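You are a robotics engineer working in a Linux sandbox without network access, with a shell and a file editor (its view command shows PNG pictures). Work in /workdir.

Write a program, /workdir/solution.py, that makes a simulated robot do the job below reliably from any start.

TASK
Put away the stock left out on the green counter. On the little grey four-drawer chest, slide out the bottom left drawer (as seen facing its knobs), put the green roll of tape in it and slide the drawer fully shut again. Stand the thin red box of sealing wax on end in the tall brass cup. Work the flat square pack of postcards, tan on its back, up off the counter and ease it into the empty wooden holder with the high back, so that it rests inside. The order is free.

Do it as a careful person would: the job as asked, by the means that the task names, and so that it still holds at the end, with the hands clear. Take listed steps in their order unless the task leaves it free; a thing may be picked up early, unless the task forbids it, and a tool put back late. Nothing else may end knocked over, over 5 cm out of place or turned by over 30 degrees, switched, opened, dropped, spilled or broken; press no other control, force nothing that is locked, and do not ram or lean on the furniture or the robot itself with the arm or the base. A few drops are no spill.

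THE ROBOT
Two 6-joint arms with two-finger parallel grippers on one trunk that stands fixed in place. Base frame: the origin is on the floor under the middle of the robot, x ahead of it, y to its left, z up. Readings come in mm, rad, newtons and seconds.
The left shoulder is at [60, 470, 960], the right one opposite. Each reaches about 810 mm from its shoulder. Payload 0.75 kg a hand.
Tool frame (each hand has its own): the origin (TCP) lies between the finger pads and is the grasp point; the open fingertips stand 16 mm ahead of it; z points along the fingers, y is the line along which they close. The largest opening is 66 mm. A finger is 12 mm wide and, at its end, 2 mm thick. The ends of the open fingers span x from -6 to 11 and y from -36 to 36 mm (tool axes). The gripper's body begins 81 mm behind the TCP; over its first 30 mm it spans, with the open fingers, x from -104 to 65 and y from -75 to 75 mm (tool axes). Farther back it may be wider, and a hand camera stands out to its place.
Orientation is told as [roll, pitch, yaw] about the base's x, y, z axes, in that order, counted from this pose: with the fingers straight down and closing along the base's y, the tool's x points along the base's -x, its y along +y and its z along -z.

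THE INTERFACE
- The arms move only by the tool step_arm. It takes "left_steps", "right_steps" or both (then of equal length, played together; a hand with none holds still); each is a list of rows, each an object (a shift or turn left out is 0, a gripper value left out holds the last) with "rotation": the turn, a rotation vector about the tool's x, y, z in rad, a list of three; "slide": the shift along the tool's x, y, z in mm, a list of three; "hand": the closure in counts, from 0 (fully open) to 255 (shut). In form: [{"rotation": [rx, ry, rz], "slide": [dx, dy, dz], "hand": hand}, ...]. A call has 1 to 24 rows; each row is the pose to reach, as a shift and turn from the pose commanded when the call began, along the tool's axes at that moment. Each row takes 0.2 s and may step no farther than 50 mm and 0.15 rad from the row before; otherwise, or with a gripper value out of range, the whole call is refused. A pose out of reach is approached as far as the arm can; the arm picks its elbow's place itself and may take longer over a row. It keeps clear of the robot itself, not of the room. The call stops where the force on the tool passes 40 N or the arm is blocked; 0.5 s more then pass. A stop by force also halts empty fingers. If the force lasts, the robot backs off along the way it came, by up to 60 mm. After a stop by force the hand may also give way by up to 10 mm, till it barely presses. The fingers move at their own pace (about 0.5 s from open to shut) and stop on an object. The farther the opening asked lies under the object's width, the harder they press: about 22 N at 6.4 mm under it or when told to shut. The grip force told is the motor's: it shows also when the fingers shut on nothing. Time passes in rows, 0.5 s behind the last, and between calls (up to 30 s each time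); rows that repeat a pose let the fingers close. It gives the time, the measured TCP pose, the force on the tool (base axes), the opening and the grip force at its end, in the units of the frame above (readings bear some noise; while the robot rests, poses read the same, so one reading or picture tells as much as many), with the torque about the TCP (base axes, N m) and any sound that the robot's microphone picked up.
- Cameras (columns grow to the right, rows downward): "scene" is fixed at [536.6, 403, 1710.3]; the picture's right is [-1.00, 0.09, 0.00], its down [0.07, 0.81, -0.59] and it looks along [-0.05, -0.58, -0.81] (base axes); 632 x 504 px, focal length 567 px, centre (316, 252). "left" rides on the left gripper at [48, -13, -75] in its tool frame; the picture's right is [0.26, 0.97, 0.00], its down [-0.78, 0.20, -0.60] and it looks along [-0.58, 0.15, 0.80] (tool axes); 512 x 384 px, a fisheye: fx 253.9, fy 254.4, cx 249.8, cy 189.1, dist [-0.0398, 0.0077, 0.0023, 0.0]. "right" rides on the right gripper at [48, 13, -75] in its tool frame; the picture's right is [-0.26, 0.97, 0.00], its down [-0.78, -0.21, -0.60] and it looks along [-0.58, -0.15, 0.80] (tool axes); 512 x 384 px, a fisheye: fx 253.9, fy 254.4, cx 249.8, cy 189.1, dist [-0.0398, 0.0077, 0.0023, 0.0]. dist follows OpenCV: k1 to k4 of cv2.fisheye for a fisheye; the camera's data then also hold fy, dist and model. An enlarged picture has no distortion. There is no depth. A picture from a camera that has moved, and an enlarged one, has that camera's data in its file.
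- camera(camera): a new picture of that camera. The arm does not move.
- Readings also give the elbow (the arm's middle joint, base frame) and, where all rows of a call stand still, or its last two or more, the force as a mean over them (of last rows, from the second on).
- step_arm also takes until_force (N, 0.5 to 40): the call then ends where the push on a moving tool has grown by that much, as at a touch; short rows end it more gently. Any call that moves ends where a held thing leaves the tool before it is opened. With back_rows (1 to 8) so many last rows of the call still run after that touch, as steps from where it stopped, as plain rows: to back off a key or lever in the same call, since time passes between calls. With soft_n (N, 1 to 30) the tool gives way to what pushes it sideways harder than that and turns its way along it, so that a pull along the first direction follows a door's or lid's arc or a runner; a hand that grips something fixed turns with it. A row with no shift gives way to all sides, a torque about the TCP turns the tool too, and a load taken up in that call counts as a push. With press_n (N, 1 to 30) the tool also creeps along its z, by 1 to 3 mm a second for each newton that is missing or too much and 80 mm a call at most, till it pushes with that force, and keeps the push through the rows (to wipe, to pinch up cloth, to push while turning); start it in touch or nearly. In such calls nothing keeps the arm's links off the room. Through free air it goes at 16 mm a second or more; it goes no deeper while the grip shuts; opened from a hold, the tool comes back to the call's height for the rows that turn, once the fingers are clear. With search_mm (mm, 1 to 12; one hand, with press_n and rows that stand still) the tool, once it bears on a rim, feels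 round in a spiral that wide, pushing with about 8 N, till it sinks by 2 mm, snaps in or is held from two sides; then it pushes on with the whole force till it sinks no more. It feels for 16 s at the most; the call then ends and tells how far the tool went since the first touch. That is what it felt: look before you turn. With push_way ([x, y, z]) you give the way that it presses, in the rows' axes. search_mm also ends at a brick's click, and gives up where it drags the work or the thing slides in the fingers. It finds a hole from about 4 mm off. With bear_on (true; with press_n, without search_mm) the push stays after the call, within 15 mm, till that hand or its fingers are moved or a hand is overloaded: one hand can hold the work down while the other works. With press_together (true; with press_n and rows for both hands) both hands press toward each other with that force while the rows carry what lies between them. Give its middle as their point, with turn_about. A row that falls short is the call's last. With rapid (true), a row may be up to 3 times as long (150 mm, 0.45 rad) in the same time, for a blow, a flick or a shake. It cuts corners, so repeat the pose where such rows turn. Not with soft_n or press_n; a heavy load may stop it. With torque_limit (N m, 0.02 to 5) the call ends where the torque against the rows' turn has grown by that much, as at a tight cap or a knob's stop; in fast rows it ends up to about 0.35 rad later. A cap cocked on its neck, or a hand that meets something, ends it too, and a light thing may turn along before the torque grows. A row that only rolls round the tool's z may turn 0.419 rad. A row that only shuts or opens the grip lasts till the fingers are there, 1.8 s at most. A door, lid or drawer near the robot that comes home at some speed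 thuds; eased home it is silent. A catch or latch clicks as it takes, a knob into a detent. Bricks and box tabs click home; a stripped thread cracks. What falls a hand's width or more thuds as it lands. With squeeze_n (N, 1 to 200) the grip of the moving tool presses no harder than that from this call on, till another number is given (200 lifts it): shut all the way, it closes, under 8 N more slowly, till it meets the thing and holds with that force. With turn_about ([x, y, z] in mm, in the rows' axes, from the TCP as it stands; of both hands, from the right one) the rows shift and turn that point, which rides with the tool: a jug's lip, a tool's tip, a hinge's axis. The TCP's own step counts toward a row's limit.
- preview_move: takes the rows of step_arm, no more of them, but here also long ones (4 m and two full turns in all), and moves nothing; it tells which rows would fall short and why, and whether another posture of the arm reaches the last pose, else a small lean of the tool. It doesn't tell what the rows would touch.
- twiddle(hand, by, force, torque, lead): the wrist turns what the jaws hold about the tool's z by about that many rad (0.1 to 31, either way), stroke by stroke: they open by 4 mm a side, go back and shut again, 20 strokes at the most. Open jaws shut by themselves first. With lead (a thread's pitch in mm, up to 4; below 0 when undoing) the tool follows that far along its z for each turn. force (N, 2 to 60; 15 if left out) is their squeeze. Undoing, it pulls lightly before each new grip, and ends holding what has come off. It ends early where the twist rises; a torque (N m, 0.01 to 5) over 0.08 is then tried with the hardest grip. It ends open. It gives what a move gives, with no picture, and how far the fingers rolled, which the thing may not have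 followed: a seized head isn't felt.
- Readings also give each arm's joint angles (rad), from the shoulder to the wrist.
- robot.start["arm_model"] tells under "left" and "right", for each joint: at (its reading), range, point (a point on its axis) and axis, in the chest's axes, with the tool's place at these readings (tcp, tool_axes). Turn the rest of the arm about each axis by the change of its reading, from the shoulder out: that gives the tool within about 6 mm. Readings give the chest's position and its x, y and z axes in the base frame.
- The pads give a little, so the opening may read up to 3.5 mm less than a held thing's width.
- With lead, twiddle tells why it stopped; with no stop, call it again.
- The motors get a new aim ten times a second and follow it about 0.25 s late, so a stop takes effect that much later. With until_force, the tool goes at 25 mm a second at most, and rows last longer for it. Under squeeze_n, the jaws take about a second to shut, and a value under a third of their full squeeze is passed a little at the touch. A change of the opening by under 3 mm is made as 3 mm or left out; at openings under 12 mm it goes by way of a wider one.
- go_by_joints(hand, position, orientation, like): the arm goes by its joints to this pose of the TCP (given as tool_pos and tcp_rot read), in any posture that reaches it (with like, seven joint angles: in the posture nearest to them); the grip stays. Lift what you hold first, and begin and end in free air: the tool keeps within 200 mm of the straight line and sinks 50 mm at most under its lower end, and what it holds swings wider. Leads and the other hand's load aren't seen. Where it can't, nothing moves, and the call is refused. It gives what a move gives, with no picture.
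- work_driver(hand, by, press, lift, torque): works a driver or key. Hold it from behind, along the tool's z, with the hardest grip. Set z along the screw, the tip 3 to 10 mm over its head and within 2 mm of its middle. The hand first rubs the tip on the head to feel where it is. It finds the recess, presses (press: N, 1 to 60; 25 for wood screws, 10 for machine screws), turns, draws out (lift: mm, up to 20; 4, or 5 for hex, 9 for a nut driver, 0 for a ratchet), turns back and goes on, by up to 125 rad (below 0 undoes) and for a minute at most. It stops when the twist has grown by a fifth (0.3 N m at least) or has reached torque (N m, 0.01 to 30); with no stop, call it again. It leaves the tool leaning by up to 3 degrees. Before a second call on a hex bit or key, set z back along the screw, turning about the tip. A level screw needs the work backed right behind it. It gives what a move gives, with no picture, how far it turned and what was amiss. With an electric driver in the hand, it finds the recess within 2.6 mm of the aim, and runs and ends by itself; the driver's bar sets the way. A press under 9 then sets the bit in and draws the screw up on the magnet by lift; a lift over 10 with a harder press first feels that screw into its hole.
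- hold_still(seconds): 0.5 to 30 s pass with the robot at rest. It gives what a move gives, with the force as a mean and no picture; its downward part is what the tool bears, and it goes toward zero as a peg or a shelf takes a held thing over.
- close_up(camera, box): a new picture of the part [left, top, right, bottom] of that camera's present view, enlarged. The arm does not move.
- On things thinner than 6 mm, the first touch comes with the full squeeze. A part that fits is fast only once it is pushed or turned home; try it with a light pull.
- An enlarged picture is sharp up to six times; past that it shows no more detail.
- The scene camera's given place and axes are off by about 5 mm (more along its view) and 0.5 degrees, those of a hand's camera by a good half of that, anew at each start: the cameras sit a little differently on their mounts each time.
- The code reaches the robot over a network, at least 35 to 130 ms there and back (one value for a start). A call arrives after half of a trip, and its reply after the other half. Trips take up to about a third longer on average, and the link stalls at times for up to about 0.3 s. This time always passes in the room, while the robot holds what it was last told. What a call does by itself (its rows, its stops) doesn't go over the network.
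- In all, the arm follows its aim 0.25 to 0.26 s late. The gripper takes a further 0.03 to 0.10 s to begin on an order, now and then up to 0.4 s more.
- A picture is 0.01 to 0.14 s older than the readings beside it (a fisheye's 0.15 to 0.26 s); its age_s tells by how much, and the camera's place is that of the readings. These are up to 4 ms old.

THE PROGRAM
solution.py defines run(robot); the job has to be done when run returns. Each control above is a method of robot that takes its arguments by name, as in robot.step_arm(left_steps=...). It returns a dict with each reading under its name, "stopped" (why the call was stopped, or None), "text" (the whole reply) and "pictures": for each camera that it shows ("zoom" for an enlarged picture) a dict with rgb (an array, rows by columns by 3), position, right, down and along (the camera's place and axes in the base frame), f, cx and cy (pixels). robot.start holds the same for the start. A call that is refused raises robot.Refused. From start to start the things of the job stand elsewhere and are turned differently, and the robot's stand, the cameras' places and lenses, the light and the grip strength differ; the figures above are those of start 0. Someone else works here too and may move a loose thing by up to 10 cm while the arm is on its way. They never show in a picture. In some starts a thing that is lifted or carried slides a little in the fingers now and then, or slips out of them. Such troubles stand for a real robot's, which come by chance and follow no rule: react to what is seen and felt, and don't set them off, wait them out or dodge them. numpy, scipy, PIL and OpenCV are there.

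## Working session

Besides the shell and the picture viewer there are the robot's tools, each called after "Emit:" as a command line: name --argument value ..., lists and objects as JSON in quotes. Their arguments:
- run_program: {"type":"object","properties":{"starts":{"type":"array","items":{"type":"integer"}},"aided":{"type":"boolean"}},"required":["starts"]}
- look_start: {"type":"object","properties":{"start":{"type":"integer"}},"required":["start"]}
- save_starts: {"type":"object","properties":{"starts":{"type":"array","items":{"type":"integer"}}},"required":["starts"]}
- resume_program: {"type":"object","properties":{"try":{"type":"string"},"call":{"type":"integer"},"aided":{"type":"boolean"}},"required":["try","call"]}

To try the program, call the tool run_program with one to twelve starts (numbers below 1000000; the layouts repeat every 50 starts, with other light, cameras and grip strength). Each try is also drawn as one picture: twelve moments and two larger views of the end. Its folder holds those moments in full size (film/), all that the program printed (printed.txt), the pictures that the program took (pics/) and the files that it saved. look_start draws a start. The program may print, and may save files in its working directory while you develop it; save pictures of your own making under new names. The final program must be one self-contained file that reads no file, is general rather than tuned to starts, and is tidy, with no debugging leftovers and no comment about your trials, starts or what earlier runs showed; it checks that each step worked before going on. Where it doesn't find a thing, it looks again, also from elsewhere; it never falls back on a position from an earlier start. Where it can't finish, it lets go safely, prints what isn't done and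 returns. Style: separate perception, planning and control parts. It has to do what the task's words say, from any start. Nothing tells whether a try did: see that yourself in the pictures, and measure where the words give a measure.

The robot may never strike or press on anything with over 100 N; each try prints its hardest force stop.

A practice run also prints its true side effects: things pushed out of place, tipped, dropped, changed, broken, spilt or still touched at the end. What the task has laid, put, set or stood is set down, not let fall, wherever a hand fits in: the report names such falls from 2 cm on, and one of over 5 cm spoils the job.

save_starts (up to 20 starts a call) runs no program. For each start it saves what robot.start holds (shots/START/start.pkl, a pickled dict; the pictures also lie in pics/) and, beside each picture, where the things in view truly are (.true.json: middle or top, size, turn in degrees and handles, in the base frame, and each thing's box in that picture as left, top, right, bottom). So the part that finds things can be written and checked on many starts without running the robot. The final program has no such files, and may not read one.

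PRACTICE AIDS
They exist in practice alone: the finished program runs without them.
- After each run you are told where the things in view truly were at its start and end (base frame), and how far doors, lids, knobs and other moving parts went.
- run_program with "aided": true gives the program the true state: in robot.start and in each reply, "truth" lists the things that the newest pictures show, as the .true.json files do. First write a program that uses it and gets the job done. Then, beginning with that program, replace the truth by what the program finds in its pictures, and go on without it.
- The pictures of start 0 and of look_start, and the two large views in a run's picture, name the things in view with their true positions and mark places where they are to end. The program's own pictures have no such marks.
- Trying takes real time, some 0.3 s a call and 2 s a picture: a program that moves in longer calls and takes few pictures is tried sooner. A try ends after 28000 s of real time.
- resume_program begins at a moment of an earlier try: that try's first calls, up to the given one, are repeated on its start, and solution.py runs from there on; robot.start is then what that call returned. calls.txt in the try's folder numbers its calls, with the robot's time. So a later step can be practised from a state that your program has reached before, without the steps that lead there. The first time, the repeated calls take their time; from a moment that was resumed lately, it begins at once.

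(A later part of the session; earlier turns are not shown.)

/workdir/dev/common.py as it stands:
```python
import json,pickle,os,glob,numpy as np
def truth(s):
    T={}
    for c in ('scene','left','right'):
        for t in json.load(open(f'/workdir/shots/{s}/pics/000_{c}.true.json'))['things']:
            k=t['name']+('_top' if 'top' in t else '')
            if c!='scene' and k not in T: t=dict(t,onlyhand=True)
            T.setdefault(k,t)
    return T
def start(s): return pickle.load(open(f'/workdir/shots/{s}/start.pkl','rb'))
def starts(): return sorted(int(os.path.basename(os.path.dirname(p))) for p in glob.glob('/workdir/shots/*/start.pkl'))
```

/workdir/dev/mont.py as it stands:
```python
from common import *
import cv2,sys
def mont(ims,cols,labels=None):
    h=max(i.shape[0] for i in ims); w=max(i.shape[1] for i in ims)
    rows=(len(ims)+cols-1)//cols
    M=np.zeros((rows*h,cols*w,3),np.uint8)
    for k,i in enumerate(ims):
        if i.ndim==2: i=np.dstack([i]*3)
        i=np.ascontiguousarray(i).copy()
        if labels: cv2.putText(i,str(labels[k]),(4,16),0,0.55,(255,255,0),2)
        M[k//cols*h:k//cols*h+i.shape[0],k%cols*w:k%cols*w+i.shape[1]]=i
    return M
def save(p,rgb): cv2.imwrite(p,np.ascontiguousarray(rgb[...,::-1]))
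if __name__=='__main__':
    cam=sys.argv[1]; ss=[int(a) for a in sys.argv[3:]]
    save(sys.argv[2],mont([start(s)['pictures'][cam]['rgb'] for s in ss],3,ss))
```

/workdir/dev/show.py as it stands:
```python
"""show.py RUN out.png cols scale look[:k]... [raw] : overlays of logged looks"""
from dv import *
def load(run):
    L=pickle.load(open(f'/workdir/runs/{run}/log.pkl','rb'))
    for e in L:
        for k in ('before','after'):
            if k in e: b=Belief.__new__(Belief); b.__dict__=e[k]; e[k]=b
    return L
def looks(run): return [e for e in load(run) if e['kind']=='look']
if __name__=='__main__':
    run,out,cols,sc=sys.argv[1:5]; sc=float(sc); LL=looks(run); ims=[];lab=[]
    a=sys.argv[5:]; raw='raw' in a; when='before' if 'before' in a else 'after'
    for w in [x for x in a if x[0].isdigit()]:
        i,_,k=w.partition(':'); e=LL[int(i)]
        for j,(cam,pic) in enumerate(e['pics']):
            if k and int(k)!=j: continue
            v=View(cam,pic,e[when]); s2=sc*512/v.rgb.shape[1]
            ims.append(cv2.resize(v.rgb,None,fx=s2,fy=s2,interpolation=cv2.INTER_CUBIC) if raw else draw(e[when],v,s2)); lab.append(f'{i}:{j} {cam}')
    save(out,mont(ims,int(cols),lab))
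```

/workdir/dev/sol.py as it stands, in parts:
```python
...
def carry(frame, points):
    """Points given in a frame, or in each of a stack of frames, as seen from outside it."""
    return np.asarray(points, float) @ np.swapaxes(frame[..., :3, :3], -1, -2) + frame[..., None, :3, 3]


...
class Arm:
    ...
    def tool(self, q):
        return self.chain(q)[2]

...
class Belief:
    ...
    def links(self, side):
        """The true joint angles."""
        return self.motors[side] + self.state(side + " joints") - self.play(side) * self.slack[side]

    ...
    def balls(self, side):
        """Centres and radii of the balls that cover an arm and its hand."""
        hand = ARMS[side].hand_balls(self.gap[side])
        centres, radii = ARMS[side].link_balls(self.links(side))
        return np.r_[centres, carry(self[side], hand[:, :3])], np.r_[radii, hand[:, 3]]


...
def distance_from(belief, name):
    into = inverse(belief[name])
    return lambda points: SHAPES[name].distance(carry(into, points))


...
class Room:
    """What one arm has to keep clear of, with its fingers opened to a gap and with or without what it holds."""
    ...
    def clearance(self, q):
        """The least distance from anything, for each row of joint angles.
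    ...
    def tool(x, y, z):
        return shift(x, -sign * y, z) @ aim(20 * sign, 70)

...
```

```bash
cd /workdir/dev; cat parts/p5*.py parts/p7*.py
```

```text
# ======================================================================================================
# Planning: room to move, and ways through it
# ======================================================================================================

BODY_MARGIN = 8.0
ARM_MARGIN = 15.0
TRAVEL_MARGIN = 22.0
AMPLE = 30.0
JOINT_REACH = np.array([600, 600, 450, 170, 200, 110])
CHANCE = np.random.default_rng(0)


def joint_line(corners, step):
    """Joint angles along straight lines through the corners (the first left out), about a step of the hand apart."""
    return np.concatenate([np.linspace(a, b, int(length((b - a) * JOINT_REACH) / step) + 2)[1:]
                           for a, b in zip(corners, corners[1:])])


def distance_from(belief, name):
    into = inverse(belief[name])
    return lambda points: SHAPES[name].distance(carry(into, points))


def distance_from_all(belief, but):
    """A function that gives, for each row of points, their least distance from the things that stand on the counter."""
    distances = [distance_from(belief, name) for name in belief.things() if name not in ("counter", *but)]
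    return lambda points: np.min([distance(points).min(-1) for distance in distances], axis=0, initial=AMPLE)


def least_distance(obstacles, centres, radii):
    """For each row of balls, their least distance from the obstacles, up to AMPLE."""
    middles, least = centres.mean(0), np.full(len(centres), AMPLE)
    reaches = radii + length(centres - middles).max(0) + AMPLE
    for distance in obstacles:
        near = distance(middles) < reaches
        if near.any():
            least = np.minimum(least, (distance(centres[:, near]) - radii[near]).min(-1))
    return least


class Room:
    """What one arm has to keep clear of, with its fingers opened to a gap and with or without what it holds."""

    def __init__(self, belief, side, gap=None, load=True, ignore=()):
        self.belief, self.side, self.arm = belief, side, ARMS[side]
        self.flex, self.offsets = from_twist(belief.state(side)), belief.state(side + " joints").copy()
        held = belief.held(side)
        self.bare = self.arm.hand_balls(belief.gap[side] if gap is None else gap)
        self.balls = self.bare.copy()
        self.balls[-len(self.arm.body):, 3] += BODY_MARGIN
        if held and load:
            skin = carry(inverse(belief[side]) @ belief[held], SHAPES[held].skin)
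            self.balls = np.r_[self.balls, np.c_[skin, np.zeros(len(skin))]]
        centres, radii = belief.balls(OTHER[side])
        self.obstacles = [ROBOT_STAND.distance]
        if OTHER[side] not in ignore:
            self.obstacles.append(lambda points: (length(points[..., None, :] - centres) - radii).min(-1) - ARM_MARGIN)
        self.obstacles += [distance_from(belief, name) for name in belief.things()
                           if name not in (*ignore, held) and belief.parent(name) not in ignore]

    def joints(self, tools):
        return self.arm.solve(tools @ inverse(self.flex))

    def clearance(self, q):
        """The least distance from anything, for each row of joint angles.

        The robot itself refuses to go near its stand, and it judges that by its uncorrected readings.
        """
        links, link_radii = self.arm.link_balls(q)
        centres = np.concatenate([links, carry(self.arm.tool(q) @ self.flex, self.balls[:, :3])], -2)
        as_read = carry(self.arm.tool(q - self.offsets), self.bare[:, :3])
        return np.minimum(least_distance(self.obstacles, centres, np.r_[link_radii + BODY_MARGIN, self.balls[:, 3]]),
                          least_distance([ROBOT_STAND.distance], as_read, self.bare[:, 3] + BODY_MARGIN))

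    def ease(self, *stages, margin=0):
        """For each candidate, the least of its stages' clearances over the margin and joint leeways (0.01 rad = 1 mm).

        The stages follow each other, so no joint may have to go the long way round between them.
        """
        joints = [self.joints(tools) for tools in stages]
        ease = 100 * np.min([np.minimum(self.arm.leeway(q), 2.5 - np.abs(q - joints[0]).max(-1)) for q in joints], axis=0)
        for q in joints:
            open_still = np.flatnonzero(ease > 0)
            for first in range(0, len(open_still), 400):
                chunk = open_still[first:first + 400]
                ease[chunk] = np.minimum(ease[chunk], self.clearance(q[chunk]) - margin)
        return ease

    def effort(self, tools):
        """A small cost for the way from where the arm is."""
        return length((self.joints(tools) - self.belief.links(self.side)) * JOINT_REACH) / 200

    def run(self, tools, ways, margin, most, step=4.0):
        """How far each tool pose can go along its way with this ease; below zero if it lacks that from the start."""
        spare = self.ease(tools, margin=margin)
        run, going = np.minimum(spare, 0), np.flatnonzero(spare > 0)
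        for distance in np.arange(step, most + step, step):
            ahead = self.ease(pose(distance * ways[going]) @ tools[going], margin=margin)
            run[going] += step * spare[going] / (spare[going] - np.minimum(ahead, 0))
            spare[going] = ahead
            going = going[ahead > 0]
        return run

    def route(self, goal):
        """Corners of a free way in joint space from where the arm is to the goal; straight if that will do."""
        start = self.belief.links(self.side)
        ways = [[start, goal]]
        for spread, count in itertools.product((0.12, 0.25, 0.45), (1, 2)):
            for _ in range(60):
                mixes = np.sort(CHANCE.uniform(0, 1, (count, 1)), axis=0)
                vias = start + (goal - start) * mixes + spread * (CHANCE.normal(size=(count, 6)) - np.eye(6)[1])
                if self.arm.leeway(vias).min() > 0:
                    ways.append([start, *vias, goal])
        ways.sort(key=lambda corners: length(np.diff(corners, axis=0) * JOINT_REACH).sum())
        ends = self.clearance(np.array([start, goal]))
        for corners in ways:
            path = joint_line(corners, 25)
            from_ends = length((path[:, None] - [start, goal]) * JOINT_REACH)
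            if (self.clearance(path) > np.minimum((ends - 2 + 0.15 * from_ends).min(1), TRAVEL_MARGIN)).all():
                return corners
        raise Setback(f"the {self.side} arm has no free way")


def optimise(merit, bounds, rounds=10, count=160):
    """The best values within their bounds and their merit, by the cross-entropy method; merit takes an array of each."""
    low, high = np.transpose(bounds)
    samples = CHANCE.uniform(low, high, (8 * count, len(low)))
    for _ in range(rounds):
        merits = merit(*samples.T)
        best = samples[np.argsort(-merits)[:count // 8]]
        fresh = CHANCE.multivariate_normal(best[:count // 16].mean(0), 1.5 * np.atleast_2d(np.cov(best.T)), count)
        samples = np.r_[best[:count // 16], np.clip(fresh, low, high)]
    return merits.max(), best[0]


def best_plan(what, merit, bounds, *choices, least=0):
    """The choices and values, in that order, with the most merit, which has to pass the least."""
    outcomes = [(*optimise(functools.partial(merit, *chosen), bounds), chosen) for chosen in itertools.product(*choices)]
    most, values, chosen = max(outcomes, key=lambda outcome: outcome[0], default=(least, (), ()))
    if most <= least:
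        raise NoRoom(f"there is no room to {what}")
    return (*chosen, *values)


def rated(ease, cost, enough=8.0):
    """Merit of a candidate: more for ease up to enough, less for cost, and not above zero without room."""
    return np.where(ease > 0, np.maximum(100 + 2 * np.minimum(ease, enough) - cost, 1), ease)


def heading_to(side, point):
    return azimuth(point - ARMS[side].shoulder)


def backed(tools, distance):
    return tools @ shift(z=-distance)


def raised(poses, height):
    return shift(z=height) @ poses


def pinch(depth=0):
    """The tool's pose from a point that lies between its pads, this far behind the fingertips."""
    return shift(-3.5, 0, depth - FINGERTIP)


# ======================================================================================================
# Control: one arm and its gripper
# ======================================================================================================

STILL = np.array([1, 1.5, 2, 3, 3, 6]) / 1000
GENTLE_ROW = np.array([20, 12, 12, 30, 30, 40]) / 1000
TWIST_WEIGHTS = np.array([1, 1, 1, 40, 40, 40])
MOST_ROWS, SETTLING_ROWS = 24, 3
EMPTY_GAP = 3.0
HELD_UP = 16.0


class Hand:
    """Moves an arm so that its tool, as the belief has it, goes where it is told.

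    The joints stick: each rests off its command, to one side after moving up and to the other after moving
    down. Commands lead by that lag, which is learnt as the arm goes, and by the play of the gears.
    """

    def __init__(self, robot, belief, side):
        self.robot, self.belief, self.side, self.arm = robot, belief, side, ARMS[side]
        self.reply, self.command, self.lag_error = robot.start, None, np.zeros((2, 6))
        self.resting = self.gripping = False
        self._anchor()

    @property
    def tool(self):
        return self.belief[self.side]

    @property
    def gap(self):
        return self.belief.gap[self.side]

    def room(self, **how):
        return Room(self.belief, self.side, **how)

    def travel(self, tool):
        """Goes to a pose by any free way."""
        room = self.room()
        self._follow(joint_line(room.route(room.joints(tool)), 40), gently=False)

    def move(self, *tools, step=6.0, within=2.0):
        """Goes straight through the poses and trims the last one; within=None is for moves that touch things."""
        tools = (self.tool, *tools)
        path = self.room().joints(np.concatenate([between(a, b, step) for a, b in zip(tools, tools[1:])]))
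        if self.arm.leeway(path).min() < -0.09:
            raise Setback(f"the {self.side} arm cannot reach")
        learnt = self.lag_error.copy()
        self._follow(path, learn=within is not None)
        if within is not None and (miss := self._trim(tools[-1], path[-1], within)) > within:
            self.lag_error = learnt
            if miss > HELD_UP:
                raise Setback(f"the {self.side} arm is held up")

    def open(self, gap=FULL_GAP, rows=2):
        """Opens or narrows the fingers to a gap, the more slowly the more rows it takes."""
        gaps, self.gripping = np.linspace(self.gap, gap, rows + 1)[1:], False
        self._call([{"hand": int(np.clip(255 * (1 - part / FULL_GAP), 0, 255))} for part in gaps], squeeze_n=200)

    def shut(self, force=200):
        """Shuts the fingers and gives the gap at which they stop."""
        self.gripping = True
        self._call([{"hand": 255}] * 3, squeeze_n=force)
        return self.gap

    def _trim(self, tool, joints, within):
        """Nudges the tool nearer to a pose, sparing the stickiest joints if it can; gives by how much it still misses."""
        for left in range(4, -1, -1):
            links = self.belief.links(self.side)
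            error = TWIST_WEIGHTS * to_twist(inverse(self.tool) @ tool)
            if not left or not within < length(error) < HELD_UP:
                return length(error)
            effects = TWIST_WEIGHTS[:, None] * adjoint(inverse(self.tool)) @ self.arm.jacobian(links)
            change = np.linalg.pinv(effects * [1, 0, 0, 1, 1, 1], rcond=1e-3) @ error
            self._follow([links + change if length(effects @ change - error) < 0.75 * within else joints])

    def _lag(self, motors, ways):
        up, down = self.arm.dead_band(motors) + self.lag_error
        return (up + down) / 2 + ways * (up - down) / 2

    def _follow(self, path, gently=True, learn=True):
        """Runs through true joint angles."""
        belief, side = self.belief, self.side
        reached, motors, ways = belief.links(side), belief.motors[side], np.zeros(6)
        turning, commands, self.resting = motors, [self.arm.solve(self.command)], False
        for goal in path:
            change = goal - reached
            moving = (np.abs(change) > STILL) | (np.sign(change) == ways)
            turning = np.where(moving & (np.sign(change) == -ways), motors, turning)
            reached, ways = np.where(moving, goal, reached), np.where(moving, np.sign(change), ways)
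            motors = np.where(moving, goal - belief.state(side + " joints") + belief.play(side) * ways, motors)
            commands.append(motors - self._lag(motors, ways))
        if gently:
            rows = int((np.abs(commands[-1] - commands[-2]) / GENTLE_ROW).max()) + 2
            commands[-2:] = np.linspace(commands[-2], commands[-1], rows)
        belief.moved(side, turning)
        self._drive(commands[1:])
        if gently and learn:
            self.lag_error += 0.5 * np.clip(belief.motors[side] - motors, -0.012, 0.012) * [ways > 0, ways < 0]

    def _drive(self, commands):
        """Sends the commands and lets the arm settle, for a hand camera's picture is older than the readings."""
        tools = [self.command]
        for tool in self.arm.tool(np.array(commands)):
            distance, angle = apart(tools[-1], tool)
            tools += list(between(tools[-1], tool, 28)) if distance > 48 or angle > 0.14 else [tool]
        tools += tools[-1:] * SETTLING_ROWS
        for first in range(1, len(tools), MOST_ROWS):
            batch = tools[first:first + MOST_ROWS]
            twists = [to_twist(inverse(self.command) @ tool) for tool in batch]
            self._call([{"slide": twist[:3].tolist(), "rotation": twist[3:].tolist()} for twist in twists])
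            self.command = batch[-1]
            for side in ARMS:
                if self.belief.held(side) and self.belief.gap[side] < EMPTY_GAP:
                    raise Slipped(f"the {self.belief.held(side)} has slipped out")

    def _call(self, rows, **options):
        self._read(self.robot.step_arm(**{self.side + "_steps": rows}, **options))
        stopped = "out of reach" if "out of reach" in self.reply["text"] else self.reply["stopped"]
        if stopped:
            self._anchor()
            raise (Slipped if "left the tool" in stopped else Setback)(f"the {self.side} arm was stopped: {stopped}")

    def _anchor(self):
        """Gives the arm a known command under which it stays where it is."""
        motors = self.belief.motors[self.side]
        self.command = self.arm.tool(motors - self._lag(motors, 0))
        orientation = Rotation.from_matrix(self.command[:3, :3] @ FINGERS_DOWN).as_euler("xyz")
        try:
            self._read(self.robot.go_by_joints(hand=self.side, position=self.command[:3, 3].tolist(),
                                               orientation=orientation.tolist(), like=self.reply[self.side + "_joint angles"]))
        except self.robot.Refused:
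            self.command = self.arm.tool(motors)

    def _read(self, reply):
        self.reply = reply
        for side, arm in ARMS.items():
            self.belief.moved(side, arm.from_reading(reply[side + "_joint angles"]))
            self.belief.gap[side] = reply[side + "_opening"]
```

```bash
cd /workdir/dev; sed -n '/^class Eyes/,$p' parts/p4*.py
```

```text
class Eyes:
    """Takes pictures and keeps the belief in line with them."""

    def __init__(self, robot, belief):
        self.robot, self.belief = robot, belief
        self.tumbled = set()

    def first_look(self):
        """Finds the counter and the things in the start's pictures and calibrates the hand cameras on the fingers."""
        belief, pictures = self.belief, self.robot.start["pictures"]
        for side in ARMS:
            best_fit(belief, View(side, pictures[side], belief), [side])
        views = [View(camera, pictures[camera], belief) for camera in ("scene", *ARMS)]
        untouched = belief.save()
        find_counter(belief, views[:1], np.arange(150, 450, 5), np.arange(-900, -350, 5))
        self.take_in(views[:1], COLOURS)
        self.track(views[1:])
        x, y = belief["counter"][:2, 3]
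        find_counter(belief, views, x + np.arange(-72, 73, 4), y + np.arange(-150, 150, 4))
        places = belief.places()
        belief.restore(untouched)
        for name, where in places.items():
            belief.put(name, where, SQUARE if name == "counter" else ON_COUNTER)
        self.take_in(views, COLOURS)

    def look(self, *cameras, closely=None, watch=()):
        """Looks with the cameras and gives the views; "close-up" is the scene camera enlarged on a point."""
        views = [self.view(camera, closely) for camera in cameras]
        self.take_in(views, watch)
        return views

    def look_for(self, name, *cameras, closely=None):
        """Like look, but seeks one thing all over the pictures and gives the evidence for where it then is."""
        return self.take_in([self.view(camera, closely) for camera in cameras], [name])[name]

    def locate(self, views, name, places):
        """Settles where a thing is that doesn't simply lie on the counter; see Search.choose."""
        return Search(self.belief, views).choose(name, places)

    def view(self, camera, closely=None):
        if camera != "close-up":
            return View(camera, self.robot.camera(camera=camera)["pictures"][camera], self.belief)
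        whole = View("scene", self.robot.start["pictures"]["scene"], self.belief)
        half = np.minimum(np.array([175, 140]) / whole.pixel_size(closely), whole.size / 2)
        middle = np.clip(whole.project(closely), half, whole.size - half)
        reply = self.robot.close_up(camera="scene", box=[int(edge) for edge in np.r_[middle - half, middle + half]])
        return View("scene", reply["pictures"]["zoom"], self.belief)

    def track(self, views):
        """Fits all known things to each picture, leaving out those that it doesn't bear out; gives their names."""
        belief, doubtful = self.belief, set()
        for view in views:
            before = belief.save()
            parts = best_fit(belief, view, list(belief.places()))
            weak = {name for name, part in parts.items() if part.support < EVEN_SUPPORT}
            if weak:
                belief.restore(before)
                best_fit(belief, view, [name for name in parts if name not in weak])
            doubtful |= weak
        return doubtful

    def take_in(self, views, watch=()):
        """Updates the belief. Watched, doubtful and missing things are sought anew; gives the evidence for each."""
        belief, before = self.belief, self.belief.save()
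        doubtful = self.track(views)
        search, evidence, changes = Search(belief, views), {}, {}
        for name in COLOURS:
            if name not in watch and (belief.parent(name) or belief.knows(name) and name not in doubtful):
                continue
            evidence[name], place = search.weigh(name) if name in belief.ties else (0.0, None)
            enough = ENOUGH_EVIDENCE if name in watch else GOOD_EVIDENCE
            better, elsewhere = self._rival(search, name, evidence[name], name in watch)
            if better > max(enough, 1.15 * evidence[name] + 0.04):
                evidence[name], changes[name] = better, elsewhere
                belief.put(name, *elsewhere)
            elif evidence[name] > enough and name in belief.missing:
                changes[name] = place
                belief.put(name, *place)
            elif evidence[name] < REFUTED and belief.knows(name):
                changes[name] = None
                belief.missing.add(name)
        if changes:
            belief.restore(before)
            for name, place in changes.items():
                if place:
                    belief.put(name, *place)
                else:
                    belief.missing.add(name)
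            self.track(views)
        return evidence

    def _rival(self, search, name, evidence, watched):
        """The best other place for a thing, and its evidence; the more reason there is, the wider it is sought."""
        belief, tumbled, rivals = self.belief, watched and name in self.tumbled, []
        if belief.knows(name) and not belief.parent(name):
            bumped, place = search.weigh(name, Place(belief[name], BUMPED))
            rivals.append((bumped - ENOUGH_EVIDENCE, place))
        if watched or not belief.knows(name) or evidence < REFUTED:
            rivals.append(search.seek(name, tumbled))
        if tumbled and max(evidence, rivals[-1][0]) < AMPLE_EVIDENCE:
            rivals.append(search.seek_propped(name))
        return max(rivals, key=lambda rival: rival[0])
```

```bash
cd /workdir/dev; sed -n 128,136p ../runs/029_start1105/calls.txt | cut -c1-400; cat > /tmp/r1.py <<'E'
from dv import *
from show import *
LL=looks('029_start1105')
b0=LL[45]['after']; b1=LL[46]['before']
room=Room(b0,'right')
q0=b0.links('right'); q1=b1.links('right')
print(q0.round(2),q1.round(2))
path=np.linspace(q0,q1,15)
print(room.clearance(path).round(0))
d=distance_from(b0,'drawer')
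for q in path:
    c=carry(room.arm.tool(q)@room.flex,room.balls[:,:3]); dd=d(c)-room.balls[:,3]; i=dd.argmin()
    print(round(dd[i],1),i,len(room.bare),room.balls[i].round(0),c[i].round(0))
print(room.arm.body)
for e in load('029_start1105'):
    if e['kind']!='look' and 128<=e.get('call',0)<=132: print({k:(v if not hasattr(v,'shape') else v.shape) for k,v in e.items()})
E
./py /tmp/r1.py 2>&1 | cut -c1-600; sed -n 1,60p harness.py
```

```text
128 229.8 s camera
129 229.9 s close_up
130 248.4 s step_arm
131 249.4 s step_arm
132 249.5 s camera
133 249.6 s close_up
134 263.9 s step_arm
135 264.2 s camera
136 264.3 s close_up
[ 0.75  0.45  1.82  1.82  0.52 -0.64] [ 0.77  0.56  1.16 -0.06  0.83 -0.67]
[22. 29. 30. 30. 30. 30. 30. 30. 30. 30. 30. 30. 18.  2.  4.]
50.2 72 77 [ -82.    0. -107.   41.] [ 468. -126.  974.]
49.4 72 77 [ -82.    0. -107.   41.] [ 471. -110.  989.]
54.2 72 77 [ -82.    0. -107.   41.] [ 472.  -95. 1003.]
62.7 72 77 [ -82.    0. -107.   41.] [ 472.  -81. 1016.]
70.9 66 77 [  0. -55. -97.  34.] [ 424. -106.  948.]
63.8 66 77 [  0. -55. -97.  34.] [ 434. -102.  957.]
58.4 66 77 [  0. -55. -97.  34.] [443. -99. 967.]
55.4 66 77 [  0. -55. -97.  34.] [453. -96. 978.]
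55.3 66 77 [  0. -55. -97.  34.] [463. -94. 989.]
58.4 66 77 [  0. -55. -97.  34.] [ 473.  -92. 1001.]
54.9 86 77 [21. -8. 38.  0.] [454.  -9. 898.]
35.2 86 77 [21. -8. 38.  0.] [472. -19. 903.]
18.3 86 77 [21. -8. 38.  0.] [492. -29. 911.]
2.2 83 77 [ 2. -8. 46.  0.] [517. -20. 924.]
3.8 104 77 [16.  7. 43.  0.] [523. -42. 928.]
[[   0.  -55.  -97.   26.]
 [   0.  -28.  -97.   26.]
 [   0.    0.  -97.   26.]
 [   0.   28.  -97.   26.]
 [   0.   55.  -97.   26.]
 [ -45.    0. -115.   20.]
 [ -82.    0. -107.   33.]
 [  48.   13.  -90.   20.]
 [   0.    0. -135.   32.]
 [   0.    0. -170.   35.]
 [   0.    0. -200.   42.]]
Traceback (most recent call last):
  File "/tmp/r1.py", line 16, in <module>
    if e['kind']!='look' and 128<=e.get('call',0)<=132: print({k:(v if not hasattr(v,'shape') else v.shape) for k,v in e.items()})
                             ^^^^^^^^^^^^^^^^^^^^^^^^^
TypeError: '<=' not supported between instances of 'int' and 'str'
# ---- dev harness: logs only
import pickle as _pk, copy as _cp, time as _tm, traceback as _tb
_LOG = []; _TRUTH = {}; _OUT = None
np.set_printoptions(precision=1, suppress=True, linewidth=200)
def say(*a, loud=False):
    global _OUT
    _OUT = _OUT or open('out.txt', 'w')
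    print(*a, file=_OUT, flush=True)
    if loud: print(*a)
class _Rec:
    def __init__(s, robot):
        s._r = robot; s.start = robot.start; s.Refused = robot.Refused; s.n = 0; s._note(robot.start)
    def _note(s, r):
        for t in r.get('truth') or []: _TRUTH[t['name'] + ('_top' if 'top' in t else '')] = t
    def __getattr__(s, k):
        def f(**kw):
            r = getattr(s._r, k)(**kw); s.n += 1; s._note(r)
            _LOG.append(dict(kind='call', n=s.n, call=k, kw=kw, r={a: b for a, b in r.items() if a != 'pictures'}))
            if r.get('stopped') or 'out of reach' in r['text'] or 'sound' in r['text'].lower():
                say('  !', s.n, k, r.get('stopped'), [l for l in r['text'].split('\n') if 'reach' in l or 'sound' in l.lower()])
            return r
        return f
_N = {'chest': ('small drawer chest', 67.5), 'holder': ('postcard box', 41.25), 'pack': ('postcard pack', 0), 'wax': ('sealing wax box', 0), 'cup': ('brass cup', 50), 'tape': ('washi tape roll', 0)}
def _errs(b):
    o = []
    for k, (n, z) in _N.items():
        if b.knows(k) and n in _TRUTH: o.append(f"{k[0:2]}{(carry(b[k], [[0, 0, z]])[0] - _TRUTH[n]['centre']).round().astype(int).tolist()}".replace(' ', ''))
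    return ' '.join(o)
_view_init = View.__init__
def _vi(s, camera, picture, belief):
    _view_init(s, camera, picture, belief); s.picture = picture
View.__init__ = _vi
def _wrap_look(name):
    old = getattr(Eyes, name)
    def f(s, views, *a, **k):
        if getattr(s, '_in', 0): return old(s, views, *a, **k)
        b0 = _cp.deepcopy(s.belief); t = _tm.time(); s._in = 1
        try: ev = old(s, views, *a, **k)
        finally: s._in = 0
        n = sum(e['kind'] == 'look' for e in _LOG)
        _LOG.append(dict(kind='look', i=n, fn=name, before=b0, after=_cp.deepcopy(s.belief), pics=[(v.camera, v.picture) for v in views], args=([[tuple(p) for p in x] if name == 'locate' and isinstance(x, list) else x for x in a], k), truth=dict(_TRUTH), tumbled=set(s.tumbled)))
        say(f'look {n} call {s.robot.n} {name}', [v.camera for v in views], f'{_tm.time() - t:.1f}s', {k: round(float(v), 2) for k, v in ev.items()} if isinstance(ev, dict) else ev if name != 'locate' else (a[0], len(a[1]), round(float(ev), 2), str(s.belief.ties[a[0]][1] @ from_twist(s.belief.state(a[0])) @ [0, 0, 0, 1])), s.belief.missing or '', _errs(s.belief))
        return ev
    setattr(Eyes, name, f)
for _n in ('take_in', 'track', 'locate'):
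    if hasattr(Eyes, _n): _wrap_look(_n)
_follow = Hand._follow
def _fo(s, path, gently=True, learn=True):
    try: _follow(s, path, gently, learn)
    finally:
        goal = s.arm.tool(path[-1]); now = s.arm.tool(s.belief.links(s.side))
        say(f'  {s.side[0]} {s.robot.n} rows {len(path)} to', goal[:3, 3], 'err', now[:3, 3] - goal[:3, 3], 'F', np.round(s.reply[s.side + '_ft_force']), 'gap', s.gap, '' if learn else 'touch')
Hand._follow = _fo
_sb = Setback.__init__
def _sbi(s, *a): _sb(s, *a); say('SETBACK', *a)
Setback.__init__ = _sbi
_bp = best_plan
def best_plan(what, merit, bounds, *ch, **kw):
    t = _tm.time(); v = _bp(what, merit, bounds, *ch, **kw); m = merit(*v[:len(ch)], *np.array(v[len(ch):])[:, None])[0]
    say(f'PLAN {what}: {m:.0f}', [x if isinstance(x, str) else round(float(x)) for x in v if not isinstance(x, np.ndarray)], f'{_tm.time() - t:.1f}s'); return v
```

```bash
cd /workdir/dev; cat parts/p6*.py
```

```text
# ======================================================================================================
# Planning: where to hold each thing and how to bring it to its place
# ======================================================================================================

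# The arm, its tool's pose in the thing's frame, the gap to come with and the width that the fingers will meet.
Grasp = collections.namedtuple("Grasp", "side grip gap width")
# The arm, its gap, and its tool's poses: clear of a thing, near it, touching it, any number moving it, clear again.
Shove = collections.namedtuple("Shove", "side gap tools")
# In a container's frame, the tool's poses that bring a thing in, the gap to open to, and any poses that follow.
Setting = collections.namedtuple("Setting", "tools gap afterwards", defaults=[()])

STAND_OFF = 60.0
KNOB_GAP, PUSH_GAP, DRAG_GAP = 36.0, 50.0, 22.0
CUP_PUSH, DRAG_PRESS, DRAWER_PULL, DRAWER_PUSH = 34.0, 4.0, 2.0, 5.0
PACK_GRIP_DEPTH = 17.0
# Where a thing is easy to take: how far behind the counter's front, and at which y.
HANDY = {"wax": (100, 70), "tape": (100, 70), "pack": (23, -190)}
HALF_THICKNESS = {"wax": WAX_HALF[0], "tape": TAPE_HALF, "pack": PACK_HALF[2]}
PACK_FOOT, PACK_TIPPING_LEAN = 16.0, 12.0
WAX_ENDS = [spin(2, end) @ spin(0, face) for end in (90, -90) for face in range(0, 360, 90)]
PACK_EDGES = [spin(2, edge) @ spin(0, face) for edge in range(0, 360, 90) for face in (0, 180)]


def half_size(half, frame):
    return np.abs(half @ frame[:3, :3])


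def plan_rest(belief, side):
    """A pose out of the other arm's way, from which the hand's camera overlooks the counter."""
    room, sign = Room(belief, side, ignore=[OTHER[side]]), ARMS[side].sign

    def tool(x, y, z):
        return shift(x, -sign * y, z) @ aim(20 * sign, 70)

    def merit(x, y, z):
        return rated(room.ease(tool(x, y, z)), (abs(x - 260) + abs(y - 290) + abs(z - 1100)) / 10, AMPLE)

    return tool(*best_plan("rest the arm", merit, [(180, 320), (220, 340), (1030, 1150)]))


def plan_way_out(belief, side):
    """A pose a little away from where the tool is, along the way that gains room fastest."""
    room, tool = Room(belief, side), belief[side]
    ways = np.stack(grid(*[np.linspace(-1, 1, 5)] * 3), -1)
    ways = unit(ways[(length(ways) > 0.9) & (ways[:, 2] >= 0)])
    gains = sum(np.minimum(room.ease(pose(ways * distance) @ tool), distance) / np.sqrt(distance)
                for distance in (3, 6, 12, 20, 32, 50))
    return pose(50 * ways[np.argmax(gains + 2 * ways @ (Z - tool[:3, 2]))]) @ tool


def plan_lookout(belief, point):
    """An arm, an empty one if possible, and a tool pose from which its camera looks down on the point from nearby."""
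    rooms = {side: Room(belief, side, gap=None if belief.held(side) else FULL_GAP, ignore=[OTHER[side]]) for side in ARMS}

    def tool(side, heading, pitch, distance):
        sight = pose(point) @ aim(heading_to(side, point) + heading, pitch)
        return backed(sight, distance) @ spin(1, 12) @ pose(-ARMS[side].camera[:3, 3])

    def merit(side, heading, pitch, distance):
        cost = abs(pitch - 62) / 2 + abs(heading) / 10 + distance / 15 + length(point - ARMS[side].shoulder) / 50
        return rated(rooms[side].ease(tool(side, heading, pitch, distance)), cost + 40 * bool(belief.held(side)), AMPLE)

    side, *values = best_plan("look closely", merit, [(-40, 40), (25, 75), (230, 420)], ARMS)
    return side, tool(side, *values)


def search_spots(belief, name):
    """Points to look at when a thing is missing: where it was last, where it belongs, and all over the counter."""
    known = [other for other in (name, HOMES.get(name, [name])[0]) if other in belief.ties]
    spots = carry(belief["counter"], np.stack(grid((100, 300), (250, 450, 650, 850), [0]), -1))
    return [middle_of(belief, other) for other in dict.fromkeys(known)] + list(spots)


def middle_of(belief, name):
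    return carry(belief[name], SHAPES[name].skin).mean(0)


def plan_put_down(belief, side):
    """A tool pose that lays the held thing on a free spot of the counter where the left arm can take it well."""
    name = belief.held(side)
    hold, front = inverse(belief[name]) @ belief[side], belief["counter"][0, 3]
    opened, loaded = Room(belief, side, gap=belief.gap[side] + 12, load=False), Room(belief, side, ignore=["counter"])
    taker = Room(belief, "left", gap=FULL_GAP, load=False, ignore=[name, "right"])
    bottoms = [np.eye(4), spin(0, 180)] + [spin(1, 90), spin(1, -90)] * (name == "wax")

    def laid(bottom, x, y, heading, tilt):
        level = spin(2, -azimuth((bottom @ hold)[:3, 2])) @ bottom
        turned = spin(2, heading) @ spin(1, np.maximum(tilt, 0)) @ level
        return shift(front + x, y, COUNTER_TOP + 0.5 - carry(turned, SHAPES[name].skin)[..., 2].min(-1)) @ turned

    def merit(bottom, x, y, heading, tilt):
        thing = laid(bottom, x, y, heading, tilt)
        tool, toward = thing @ hold, heading_to("left", thing[:, :3, 3])
        ease = np.minimum(opened.ease(tool, raised(tool, 40), backed(tool, 40), margin=-4), loaded.ease(tool, margin=10))
        taking = backed(pose(thing[:, :3, 3]) @ aim(toward, 40), 55)
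        askew = np.abs(np.sin(np.radians(azimuth(thing[:, :3, 1]) - toward))) * (name == "wax")
        handy = np.clip(taker.ease(taking, backed(taking, STAND_OFF)), -20, 20)
        astray = abs(x - HANDY["wax"][0]) / 10 + abs(y - HANDY["wax"][1]) / 15
        return rated(ease, np.maximum(tilt, 0) + 30 * askew + (20 - handy) / 2 + astray)

    bounds = [(75, 130), (-250, 250), (-180, 180), (-30, 60)]
    return laid(*best_plan(f"put the {name} down", merit, bounds, bottoms)) @ hold


def plan_drag(belief, name):
    """A shove that draws a flat-lying thing to a handy place under the fingertips; the pack then juts out in front."""
    middle, skin, (footing, best_y) = belief[name][:3, 3], carry(belief[name], SHAPES[name].skin), HANDY[name]
    if middle[2] > COUNTER_TOP + 19:
        raise NoRoom(f"the {name} does not lie flat")
    rooms = {side: Room(belief, side, gap=DRAG_GAP, ignore=[name]) for side in ARMS}
    others = distance_from_all(belief, but=[name])

    def shifts(y):
        return [shift(part * (belief["counter"][0, 3] + footing - middle[0]), part * (y - middle[1]))
                for part in np.linspace(0, 1, 8)]

    def tools(side, y, heading, pitch):
        touch = pose(middle + [3, 0, HALF_THICKNESS[name]]) @ aim(heading_to(side, middle) + heading, pitch) @ pinch()
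        return [way @ touch for way in shifts(y)]

    def merit(side, y, heading, pitch):
        stages = tools(side, y, heading, pitch)
        free = np.min([others(carry(way, skin)) for way in shifts(y)[1:]], axis=0)
        ease = np.minimum(rooms[side].ease(raised(stages[0], 40), *stages), free + 3)
        return rated(ease, abs(y - middle[1]) / 20 + abs(y - best_y) / 15 + abs(heading) / 15 + abs(pitch - 80) / 4)

    side, *values = best_plan(f"draw the {name} along", merit, [(best_y - 140, best_y + 140), (-70, 70), (40, 88)], ARMS)
    stages = np.array(tools(side, *values))
    return Shove(side, DRAG_GAP, [raised(stages[0], 40), raised(stages[0], 8), *raised(stages, -DRAG_PRESS),
                                  raised(stages[-1], 40)])


# ---- The drawer and the tape

def drawer_at(extension):
    return shift(-np.asarray(extension)) @ DRAWER_SHUT


def drawer_extension(belief, drawer):
    return DRAWER_SHUT[0, 3] - (inverse(belief["chest"]) @ drawer)[0, 3]


def drawer_is_at(belief, extension):
    return abs(drawer_extension(belief, belief["drawer"]) - extension) < (3 if extension else 1.8)


def plan_drawer_slide(belief, extension, least=0):
    """A grasp round the knob, and where the tool ends in the chest's frame; to shut it, the open fingertips push."""
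    sides = [side for side in ARMS if not belief.held(side)]
    rooms = {side: Room(belief, side, gap=KNOB_GAP, ignore=["drawer"]) for side in sides}
    ends = belief["drawer"], belief["chest"] @ drawer_at(extension)

    def grip(heading, pitch, roll):
        return pose(KNOB) @ aim(heading, pitch, roll) @ pinch(5.5)

    def merit(side, heading, pitch, roll):
        stages = [backed(end @ grip(heading, pitch, roll), back) for end in ends for back in (0, STAND_OFF)]
        cost = abs(heading) / 2 + abs(pitch - 33) / 4 + abs(roll) / 8 + (side == "left")
        return rated(rooms[side].ease(*stages), cost)

    side, *values = best_plan("take the knob", merit, [(-22, 22), (22, 58), (-40, 40)], sides, least=least)
    tips = carry(grip(*values), np.stack(grid(FINGER[0, 1:3], (-KNOB_GAP / 2, KNOB_GAP / 2), [FINGERTIP]), -1))
    end = drawer_at(extension + DRAWER_PULL if extension else tips[:, 0].max() - DRAWER_PUSH)
    return Grasp(side, grip(*values), KNOB_GAP, 2 * KNOB_RADIUS), end @ grip(*values)


def before_drawer(belief, name, ahead, aside):
    """Whether a thing stands on the counter within so much of the shut drawer's front."""
    if not belief.knows(name) or belief.parent(name):
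        return False
    x, y, _ = (inverse(belief["chest"] @ DRAWER_SHUT) @ belief[name])[:3, 3]
    return -ahead < x < 0 and abs(y) < aside


def plan_cup_push(belief):
    """A shove that pushes the cup by its foot, between the open fingertips, a little out of the drawer's way."""
    cup = belief["cup"][:3, 3]
    aside, touch = np.sign(cup[1] - belief["drawer"][1, 3]), np.sqrt(CUP_OUTER ** 2 - PUSH_GAP ** 2 / 4) + 3
    rooms = {side: (Room(belief, side, gap=PUSH_GAP), Room(belief, side, gap=PUSH_GAP, ignore=["cup"])) for side in ARMS}
    others = distance_from_all(belief, but=["cup", "wax"])

    def tools(heading, pitch):
        start = pose(cup) @ spin(2, aside * heading) @ shift(-touch, 0, 18)
        near, touching, far = (start @ shift(way) @ aim(0, pitch) @ pinch() for way in (-12, 0, CUP_PUSH))
        return [backed(near, 45), near, touching, far, backed(far, 45)]

    def merit(side, heading, pitch):
        stages = tools(heading, pitch)
        moved = (stages[3] - stages[2])[:, None, :3, 3] + carry(belief["cup"], SHAPES["cup"].skin)
        ease = np.min([rooms[side][0].ease(*stages[:2]), rooms[side][1].ease(*stages), others(moved)], axis=0)
        return rated(ease, abs(heading - 72) / 3 + abs(pitch - 45) / 6)

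    side, *values = best_plan("push the cup aside", merit, [(50, 110), (25, 62)], ARMS)
    return Shove(side, PUSH_GAP, tools(*values))


def plan_tape_grasp(belief, least=0, any_arm=False):
    """Across the roll where it lies flat, by its faces where it stands on its rim; the right arm is to post it."""
    tape = belief["tape"]
    flat = abs(tape[2, 2]) > 0.7
    sides = list(ARMS) if any_arm else ["left" if flat else "right"]
    gap, width = (FULL_GAP, 2 * TAPE_OUTER) if flat else (40, 2 * TAPE_HALF)
    rooms = {side: Room(belief, side, gap=gap) for side in sides}

    def tool(side, heading, pitch):
        if flat:
            return pose(tape[:3, 3]) @ aim(heading_to(side, tape[:3, 3]) + heading, pitch) @ pinch(3.5)
        return pose(tape[:3, 3]) @ aim(azimuth(tape[:3, 2]) + 90 * np.sign(heading), pitch) @ pinch(-9)

    def merit(side, heading, pitch):
        grasp = tool(side, heading, pitch)
        ease = np.minimum(rooms[side].ease(grasp, margin=-4), rooms[side].ease(backed(grasp, STAND_OFF), raised(grasp, 40)))
        return rated(ease, abs(pitch - 55) / 5 + abs(heading) / 20)

    side, *values = best_plan("take the tape", merit, [(-100, 100), (35, 90)], sides, least=least)
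    return Grasp(side, inverse(tape) @ tool(side, *values), gap, width)


def plan_handover(belief, giver):
    """Where the giver shows the tape, low over the counter, and how the other hand takes it by its faces."""
    taker, held = OTHER[giver], inverse(belief[giver]) @ belief["tape"]
    outward = azimuth(held[2, :3])
    rooms = Room(belief, giver, ignore=[taker]), Room(belief, taker, gap=40, ignore=[giver, "tape"])
    front = belief["counter"][0, 3]

    def showing(x, y, z, heading, pitch, roll):
        return shift(front + x, y, COUNTER_TOP + z) @ aim(ARMS[giver].sign * heading, pitch, roll)

    def grip(flip, angle):
        return aim(outward + 180 + angle, 0, flip) @ pinch(12 - TAPE_OUTER)

    def merit(flip, angle, x, y, z, *turns):
        giving = showing(x, y, z, *turns)
        taking = giving @ held @ grip(flip, angle)
        ease = np.minimum(rooms[0].ease(giving, backed(giving, 50)), rooms[1].ease(taking, backed(taking, STAND_OFF)))
        return rated(ease, z / 5 + abs(angle) / 4 + np.maximum(130 - x, 0) / 6, 20)

    flip, angle, *values = best_plan("hand the tape over", merit, [(-30, 30), (50, 220), (-120, 120), (50, 200), (20, 110),
                                                                 (5, 85), (-100, 100)], (90, -90))
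    return showing(*values), Grasp(taker, grip(flip, angle), 40, 2 * TAPE_HALF)


def plan_posting(belief, side):
    """From above the drawer's mouth to as deep in it as the tape can be brought."""
    gap = belief.gap[side] + 6
    room, drawer = Room(belief, side, gap=gap), belief["drawer"]
    middle = (inverse(belief[side]) @ belief["tape"])[:3, 3]

    def entry(quarter, x, y, heading, pitch, roll, way_heading, way_pitch):
        way = aim(way_heading, way_pitch)[..., :3, 2]
        return pose(-36 * way) @ shift(x, y, DRAWER_RIM) @ aim(heading, pitch, quarter + roll) @ pose(-middle), way

    def run(*values):
        tool, way = entry(*values)
        return room.run(drawer @ tool, way @ drawer[:3, :3].T, 2.5, 76)

    def merit(*values):
        tool, way = entry(*values)
        return (run(*values) - 36) * -way[..., 2] - room.effort(drawer @ tool)

    values = best_plan("put the tape into the drawer", merit, [(14, 32), (-10, 10), (-55, 55), (30, 80), (-40, 40),
                                                              (-40, 40), (45, 85)], (-135, -45, 45, 135))
    tool, way = entry(*values)
    return Setting(pose(way * np.array([0, 0.3, 1])[:, None] * run(*np.array(values)[:, None])) @ tool, gap)


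# ---- The wax

WAX_SETTING = [(-75, 75), (0, 12), (0, 12), (0, 12), (0, 30)]


def wax_into_cup(belief, side, grip, heading, offset, lean, drop, entry_lean):
    """Tool poses from above the cup down into it, and their cost; the grip is counted from the wax's upper end."""
    cup = belief["cup"][:3, 3]
    facing = pose(cup) @ spin(2, heading_to(side, cup))
    level = spin(1, 90) @ grip
    upright = spin(2, heading - azimuth(level[..., :3, 2])) @ shift(z=WAX_HALF[1]) @ level
    foot = CUP_FLOOR + drop + WAX_HALF[2] * np.sin(np.radians(lean))
    stages = [facing @ shift(-offset * part, 0, foot * part + (CUP_HEIGHT + 32) * (1 - part))
              @ spin(1, -lean * part - entry_lean * (1 - part)) @ upright for part in np.linspace(0, 1, 5)]
    return stages, abs(heading) / 40 + offset / 4 + lean / 3 + drop + entry_lean / 12


def wax_ends(belief):
    """Frames of the wax whose x runs along it and whose z points up, or whose x points down if it stands on end."""
    return [end for end in WAX_ENDS if (belief["wax"] @ end)[2, 2] - (belief["wax"] @ end)[2, 0] > 0.6]


def wax_gap(end):
    return min(2 * half_size(WAX_HALF, end)[1] + 28, FULL_GAP)


def wax_grip(end, roll, pitch, along, below):
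    x, _, z = half_size(WAX_HALF, end)
    return shift(along - x, 0, z - np.minimum(below, 2 * z - 4)) @ aim(0, pitch, roll) @ pinch()


def wax_grasp(side, end, *grip):
    return Grasp(side, end @ wax_grip(end, *grip), wax_gap(end), 2 * half_size(WAX_HALF, end)[1])


def wax_grasp_ease(belief, side, end, hold):
    room, tool = Room(belief, side, gap=wax_gap(end)), belief["wax"] @ end @ hold
    return np.minimum(room.ease(tool, margin=-3), room.ease(backed(tool, STAND_OFF), raised(tool, 40)))


def plan_wax_grasp(belief, least=0):
    """Near one end and aslant, so that the same hold will stand the box in the cup."""

    def merit(side, end, roll, pitch, along, below, *setting):
        hold = wax_grip(end, roll, pitch, along, below)
        stages, cost = wax_into_cup(belief, side, hold, *setting)
        ease = np.minimum(wax_grasp_ease(belief, side, end, hold),
                          Room(belief, side, gap=wax_gap(end) - 18, ignore=["wax"]).ease(*stages))
        overlap = np.minimum(along / np.maximum(np.cos(np.radians(pitch)), 0.01), below / np.sin(np.radians(pitch)))
        return rated(ease, cost + np.maximum(24 - overlap, 0) + np.maximum(18 - np.minimum(along, below), 0))

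    return wax_grasp(*best_plan("stand the wax in the cup", merit, [(10, 135), (12, 40), (10, 32), *WAX_SETTING],
                                ["left"], wax_ends(belief), (0, 180), least=least)[:6])


def plan_wax_lift(belief):
    """From above and near the middle, only to move the box."""

    def merit(side, end, roll, pitch, along, below):
        ease = wax_grasp_ease(belief, side, end, wax_grip(end, roll, pitch, along, below))
        return rated(ease, abs(pitch - 80) / 6 + (WAX_HALF[1] - along) / 4 + (26 - below) / 3)

    return wax_grasp(*best_plan("lift the wax", merit, [(30, 90), (20, WAX_HALF[1]), (14, 26)],
                                ARMS, wax_ends(belief), (0, 180)))


def plan_wax_setting(belief, side):
    """From above the cup till the wax stands on its floor."""
    hold = inverse(belief["wax"]) @ belief[side]
    hold = min((inverse(end) @ hold for end in WAX_ENDS), key=lambda grip: grip[0, 3])
    gap = min(belief.gap[side] + 10, FULL_GAP)
    room, loaded = Room(belief, side, gap=gap, load=False), Room(belief, side)

    def merit(*setting):
        stages, cost = wax_into_cup(belief, side, hold, *setting)
        return rated(np.minimum(room.ease(*stages), loaded.ease(*stages[:-1], margin=3)), cost + room.effort(stages[0]))

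    stages = wax_into_cup(belief, side, hold, *best_plan("stand the wax in the cup", merit, WAX_SETTING))[0]
    return Setting(inverse(belief["cup"]) @ np.array(stages), gap)


# ---- The pack of postcards

PACK_SETTING = [(-35, PACK_TIPPING_LEAN), (-50, PACK_TIPPING_LEAN)]
JAWS = np.stack(grid([3.5], np.arange(-16, 17, 4), [FINGERTIP]), -1)


def handy_edges(pack):
    """The pack's frames with z up whose x points away from a raised edge, or else away from the robot."""
    return [edge for edge in PACK_EDGES if (pack @ edge)[2, 2] > 0 and (pack @ edge)[:3, 0] @ [1, 0, -5] > 0.5]


def pack_in_holder(height, face, lean):
    """In the holder's frame, the pose of a pack that stands with its x down and leans toward the high back."""
    foot = shift(0, PACK_FOOT, HOLDER_FLOOR + PACK_HALF[2] * np.abs(np.sin(np.radians(lean))))
    return foot @ spin(0, -np.asarray(lean)) @ spin(2, face) @ spin(1, 90) @ shift(-height / 2)


def pack_into_holder(height, grip, face, lean, hand_lean):
    """A setting that stands the pack down at a lean and then tips it over against the high back."""
    standing = pack_in_holder(height, face, lean) @ grip
    slant = np.radians(PACK_TIPPING_LEAN + 8 - np.minimum(hand_lean, lean))
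    gap = np.minimum(13 * np.tan(slant) + 2 * PACK_HALF[2] / np.cos(slant) + 12, FULL_GAP)
    tipping = []
    for part in (0, 0.5, 1):
        pack = pack_in_holder(height, face, lean + part * (PACK_TIPPING_LEAN - lean))
        hand = pack_in_holder(height, face, lean + part * np.minimum(hand_lean - lean, 0))
        front = -np.sign(face)
        tip = pack @ shift(PACK_GRIP_DEPTH - 2 - height / 2, grip[..., 1, 3] + FINGERTIP * grip[..., 1, 2], front * PACK_HALF[2])
        turned = (hand @ grip)[..., :3, :3]
        tipping.append(pose(tip[..., :3, 3] - front * hand[..., :3, 2] * np.asarray(gap / 2)[..., None], turned) @ pinch())
    return Setting([raised(standing, 100), raised(standing, 40), standing], gap, tipping)


def rate_pack_setting(belief, side, height, grip, face, lean, hand_lean):
    setting = pack_into_holder(height, grip, face, lean, hand_lean)
    stages, last = [belief["holder"] @ tool for tool in setting.tools], belief["holder"] @ setting.afterwards[-1]
    shut, opened = (Room(belief, side, gap=gap, load=False, ignore=["pack"]) for gap in (10, 26))
    ease = np.minimum(shut.ease(*stages), opened.ease(last, backed(last, 40), margin=-4))
    return ease, (2 * PACK_TIPPING_LEAN - lean - np.minimum(hand_lean, lean)) / 5 + shut.effort(stages[0])


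def plan_pack_grasp(belief, least=0):
    """A grasp that hooks one finger under a free edge, and the tool's poses in the pack's frame: tipping it, and shut."""
    pack, z = belief["pack"], PACK_HALF[2]
    room, others = Room(belief, "right", gap=36, ignore=["pack"]), distance_from_all(belief, but=["pack"])

    def hold(x, roll, angle, along):
        return shift(PACK_GRIP_DEPTH - x, along) @ aim(angle, 0, roll) @ pinch()

    def gap(tilt):
        return (PACK_GRIP_DEPTH * np.sin(np.radians(tilt)) + 2 * z) / np.cos(np.radians(tilt)) + 18

    def hook(x, tilt):
        return shift(-x, 0, -z) @ spin(1, tilt) @ shift(x, 0, gap(tilt) / 2 - 6)

    def merit(edge, roll, face, angle, along, tilt, *setting):
        x = half_size(PACK_HALF, edge)[0]
        grip = hold(x, roll, angle, along)
        ease, cost = rate_pack_setting(belief, room.side, 2 * x, grip, face, *setting)
        grasp = pack @ edge @ hook(x, tilt) @ grip
        reaching = 2.5 * np.minimum(room.ease(grasp, backed(grasp, 35), raised(grasp, 80)), others(carry(grasp, JAWS)))
        return rated(np.minimum(ease, reaching), cost + abs(angle) / 8 + abs(along) / 4 + tilt / 4, 10)

    edge, roll, _, angle, along, tilt, *_ = best_plan("take the pack", merit, [(-50, 50), (-30, 30), (8, 45), *PACK_SETTING],
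                                                      handy_edges(pack), (90, -90), (90, -90), least=least)
    x = half_size(PACK_HALF, edge)[0]
    grip, tipped = hold(x, roll, angle, along), shift(x, 0, -z) @ spin(1, tilt) @ shift(-x, 0, z)
    return Grasp(room.side, edge @ hook(x, tilt) @ grip, gap(tilt), 2 * z), edge @ tipped @ grip, edge @ grip


def plan_pack_setting(belief, side):
    """From above the holder till the pack leans on its high back."""
    hold = inverse(belief["pack"]) @ belief[side]
    edge = min(PACK_EDGES, key=lambda edge: (inverse(edge) @ hold)[0, 3])
    height, grip = 2 * half_size(PACK_HALF, edge)[0], inverse(edge) @ hold

    def merit(*setting):
        return rated(*rate_pack_setting(belief, side, height, grip, *setting))

    return pack_into_holder(height, grip, *best_plan("stand the pack in the holder", merit, PACK_SETTING, (90, -90)))
```

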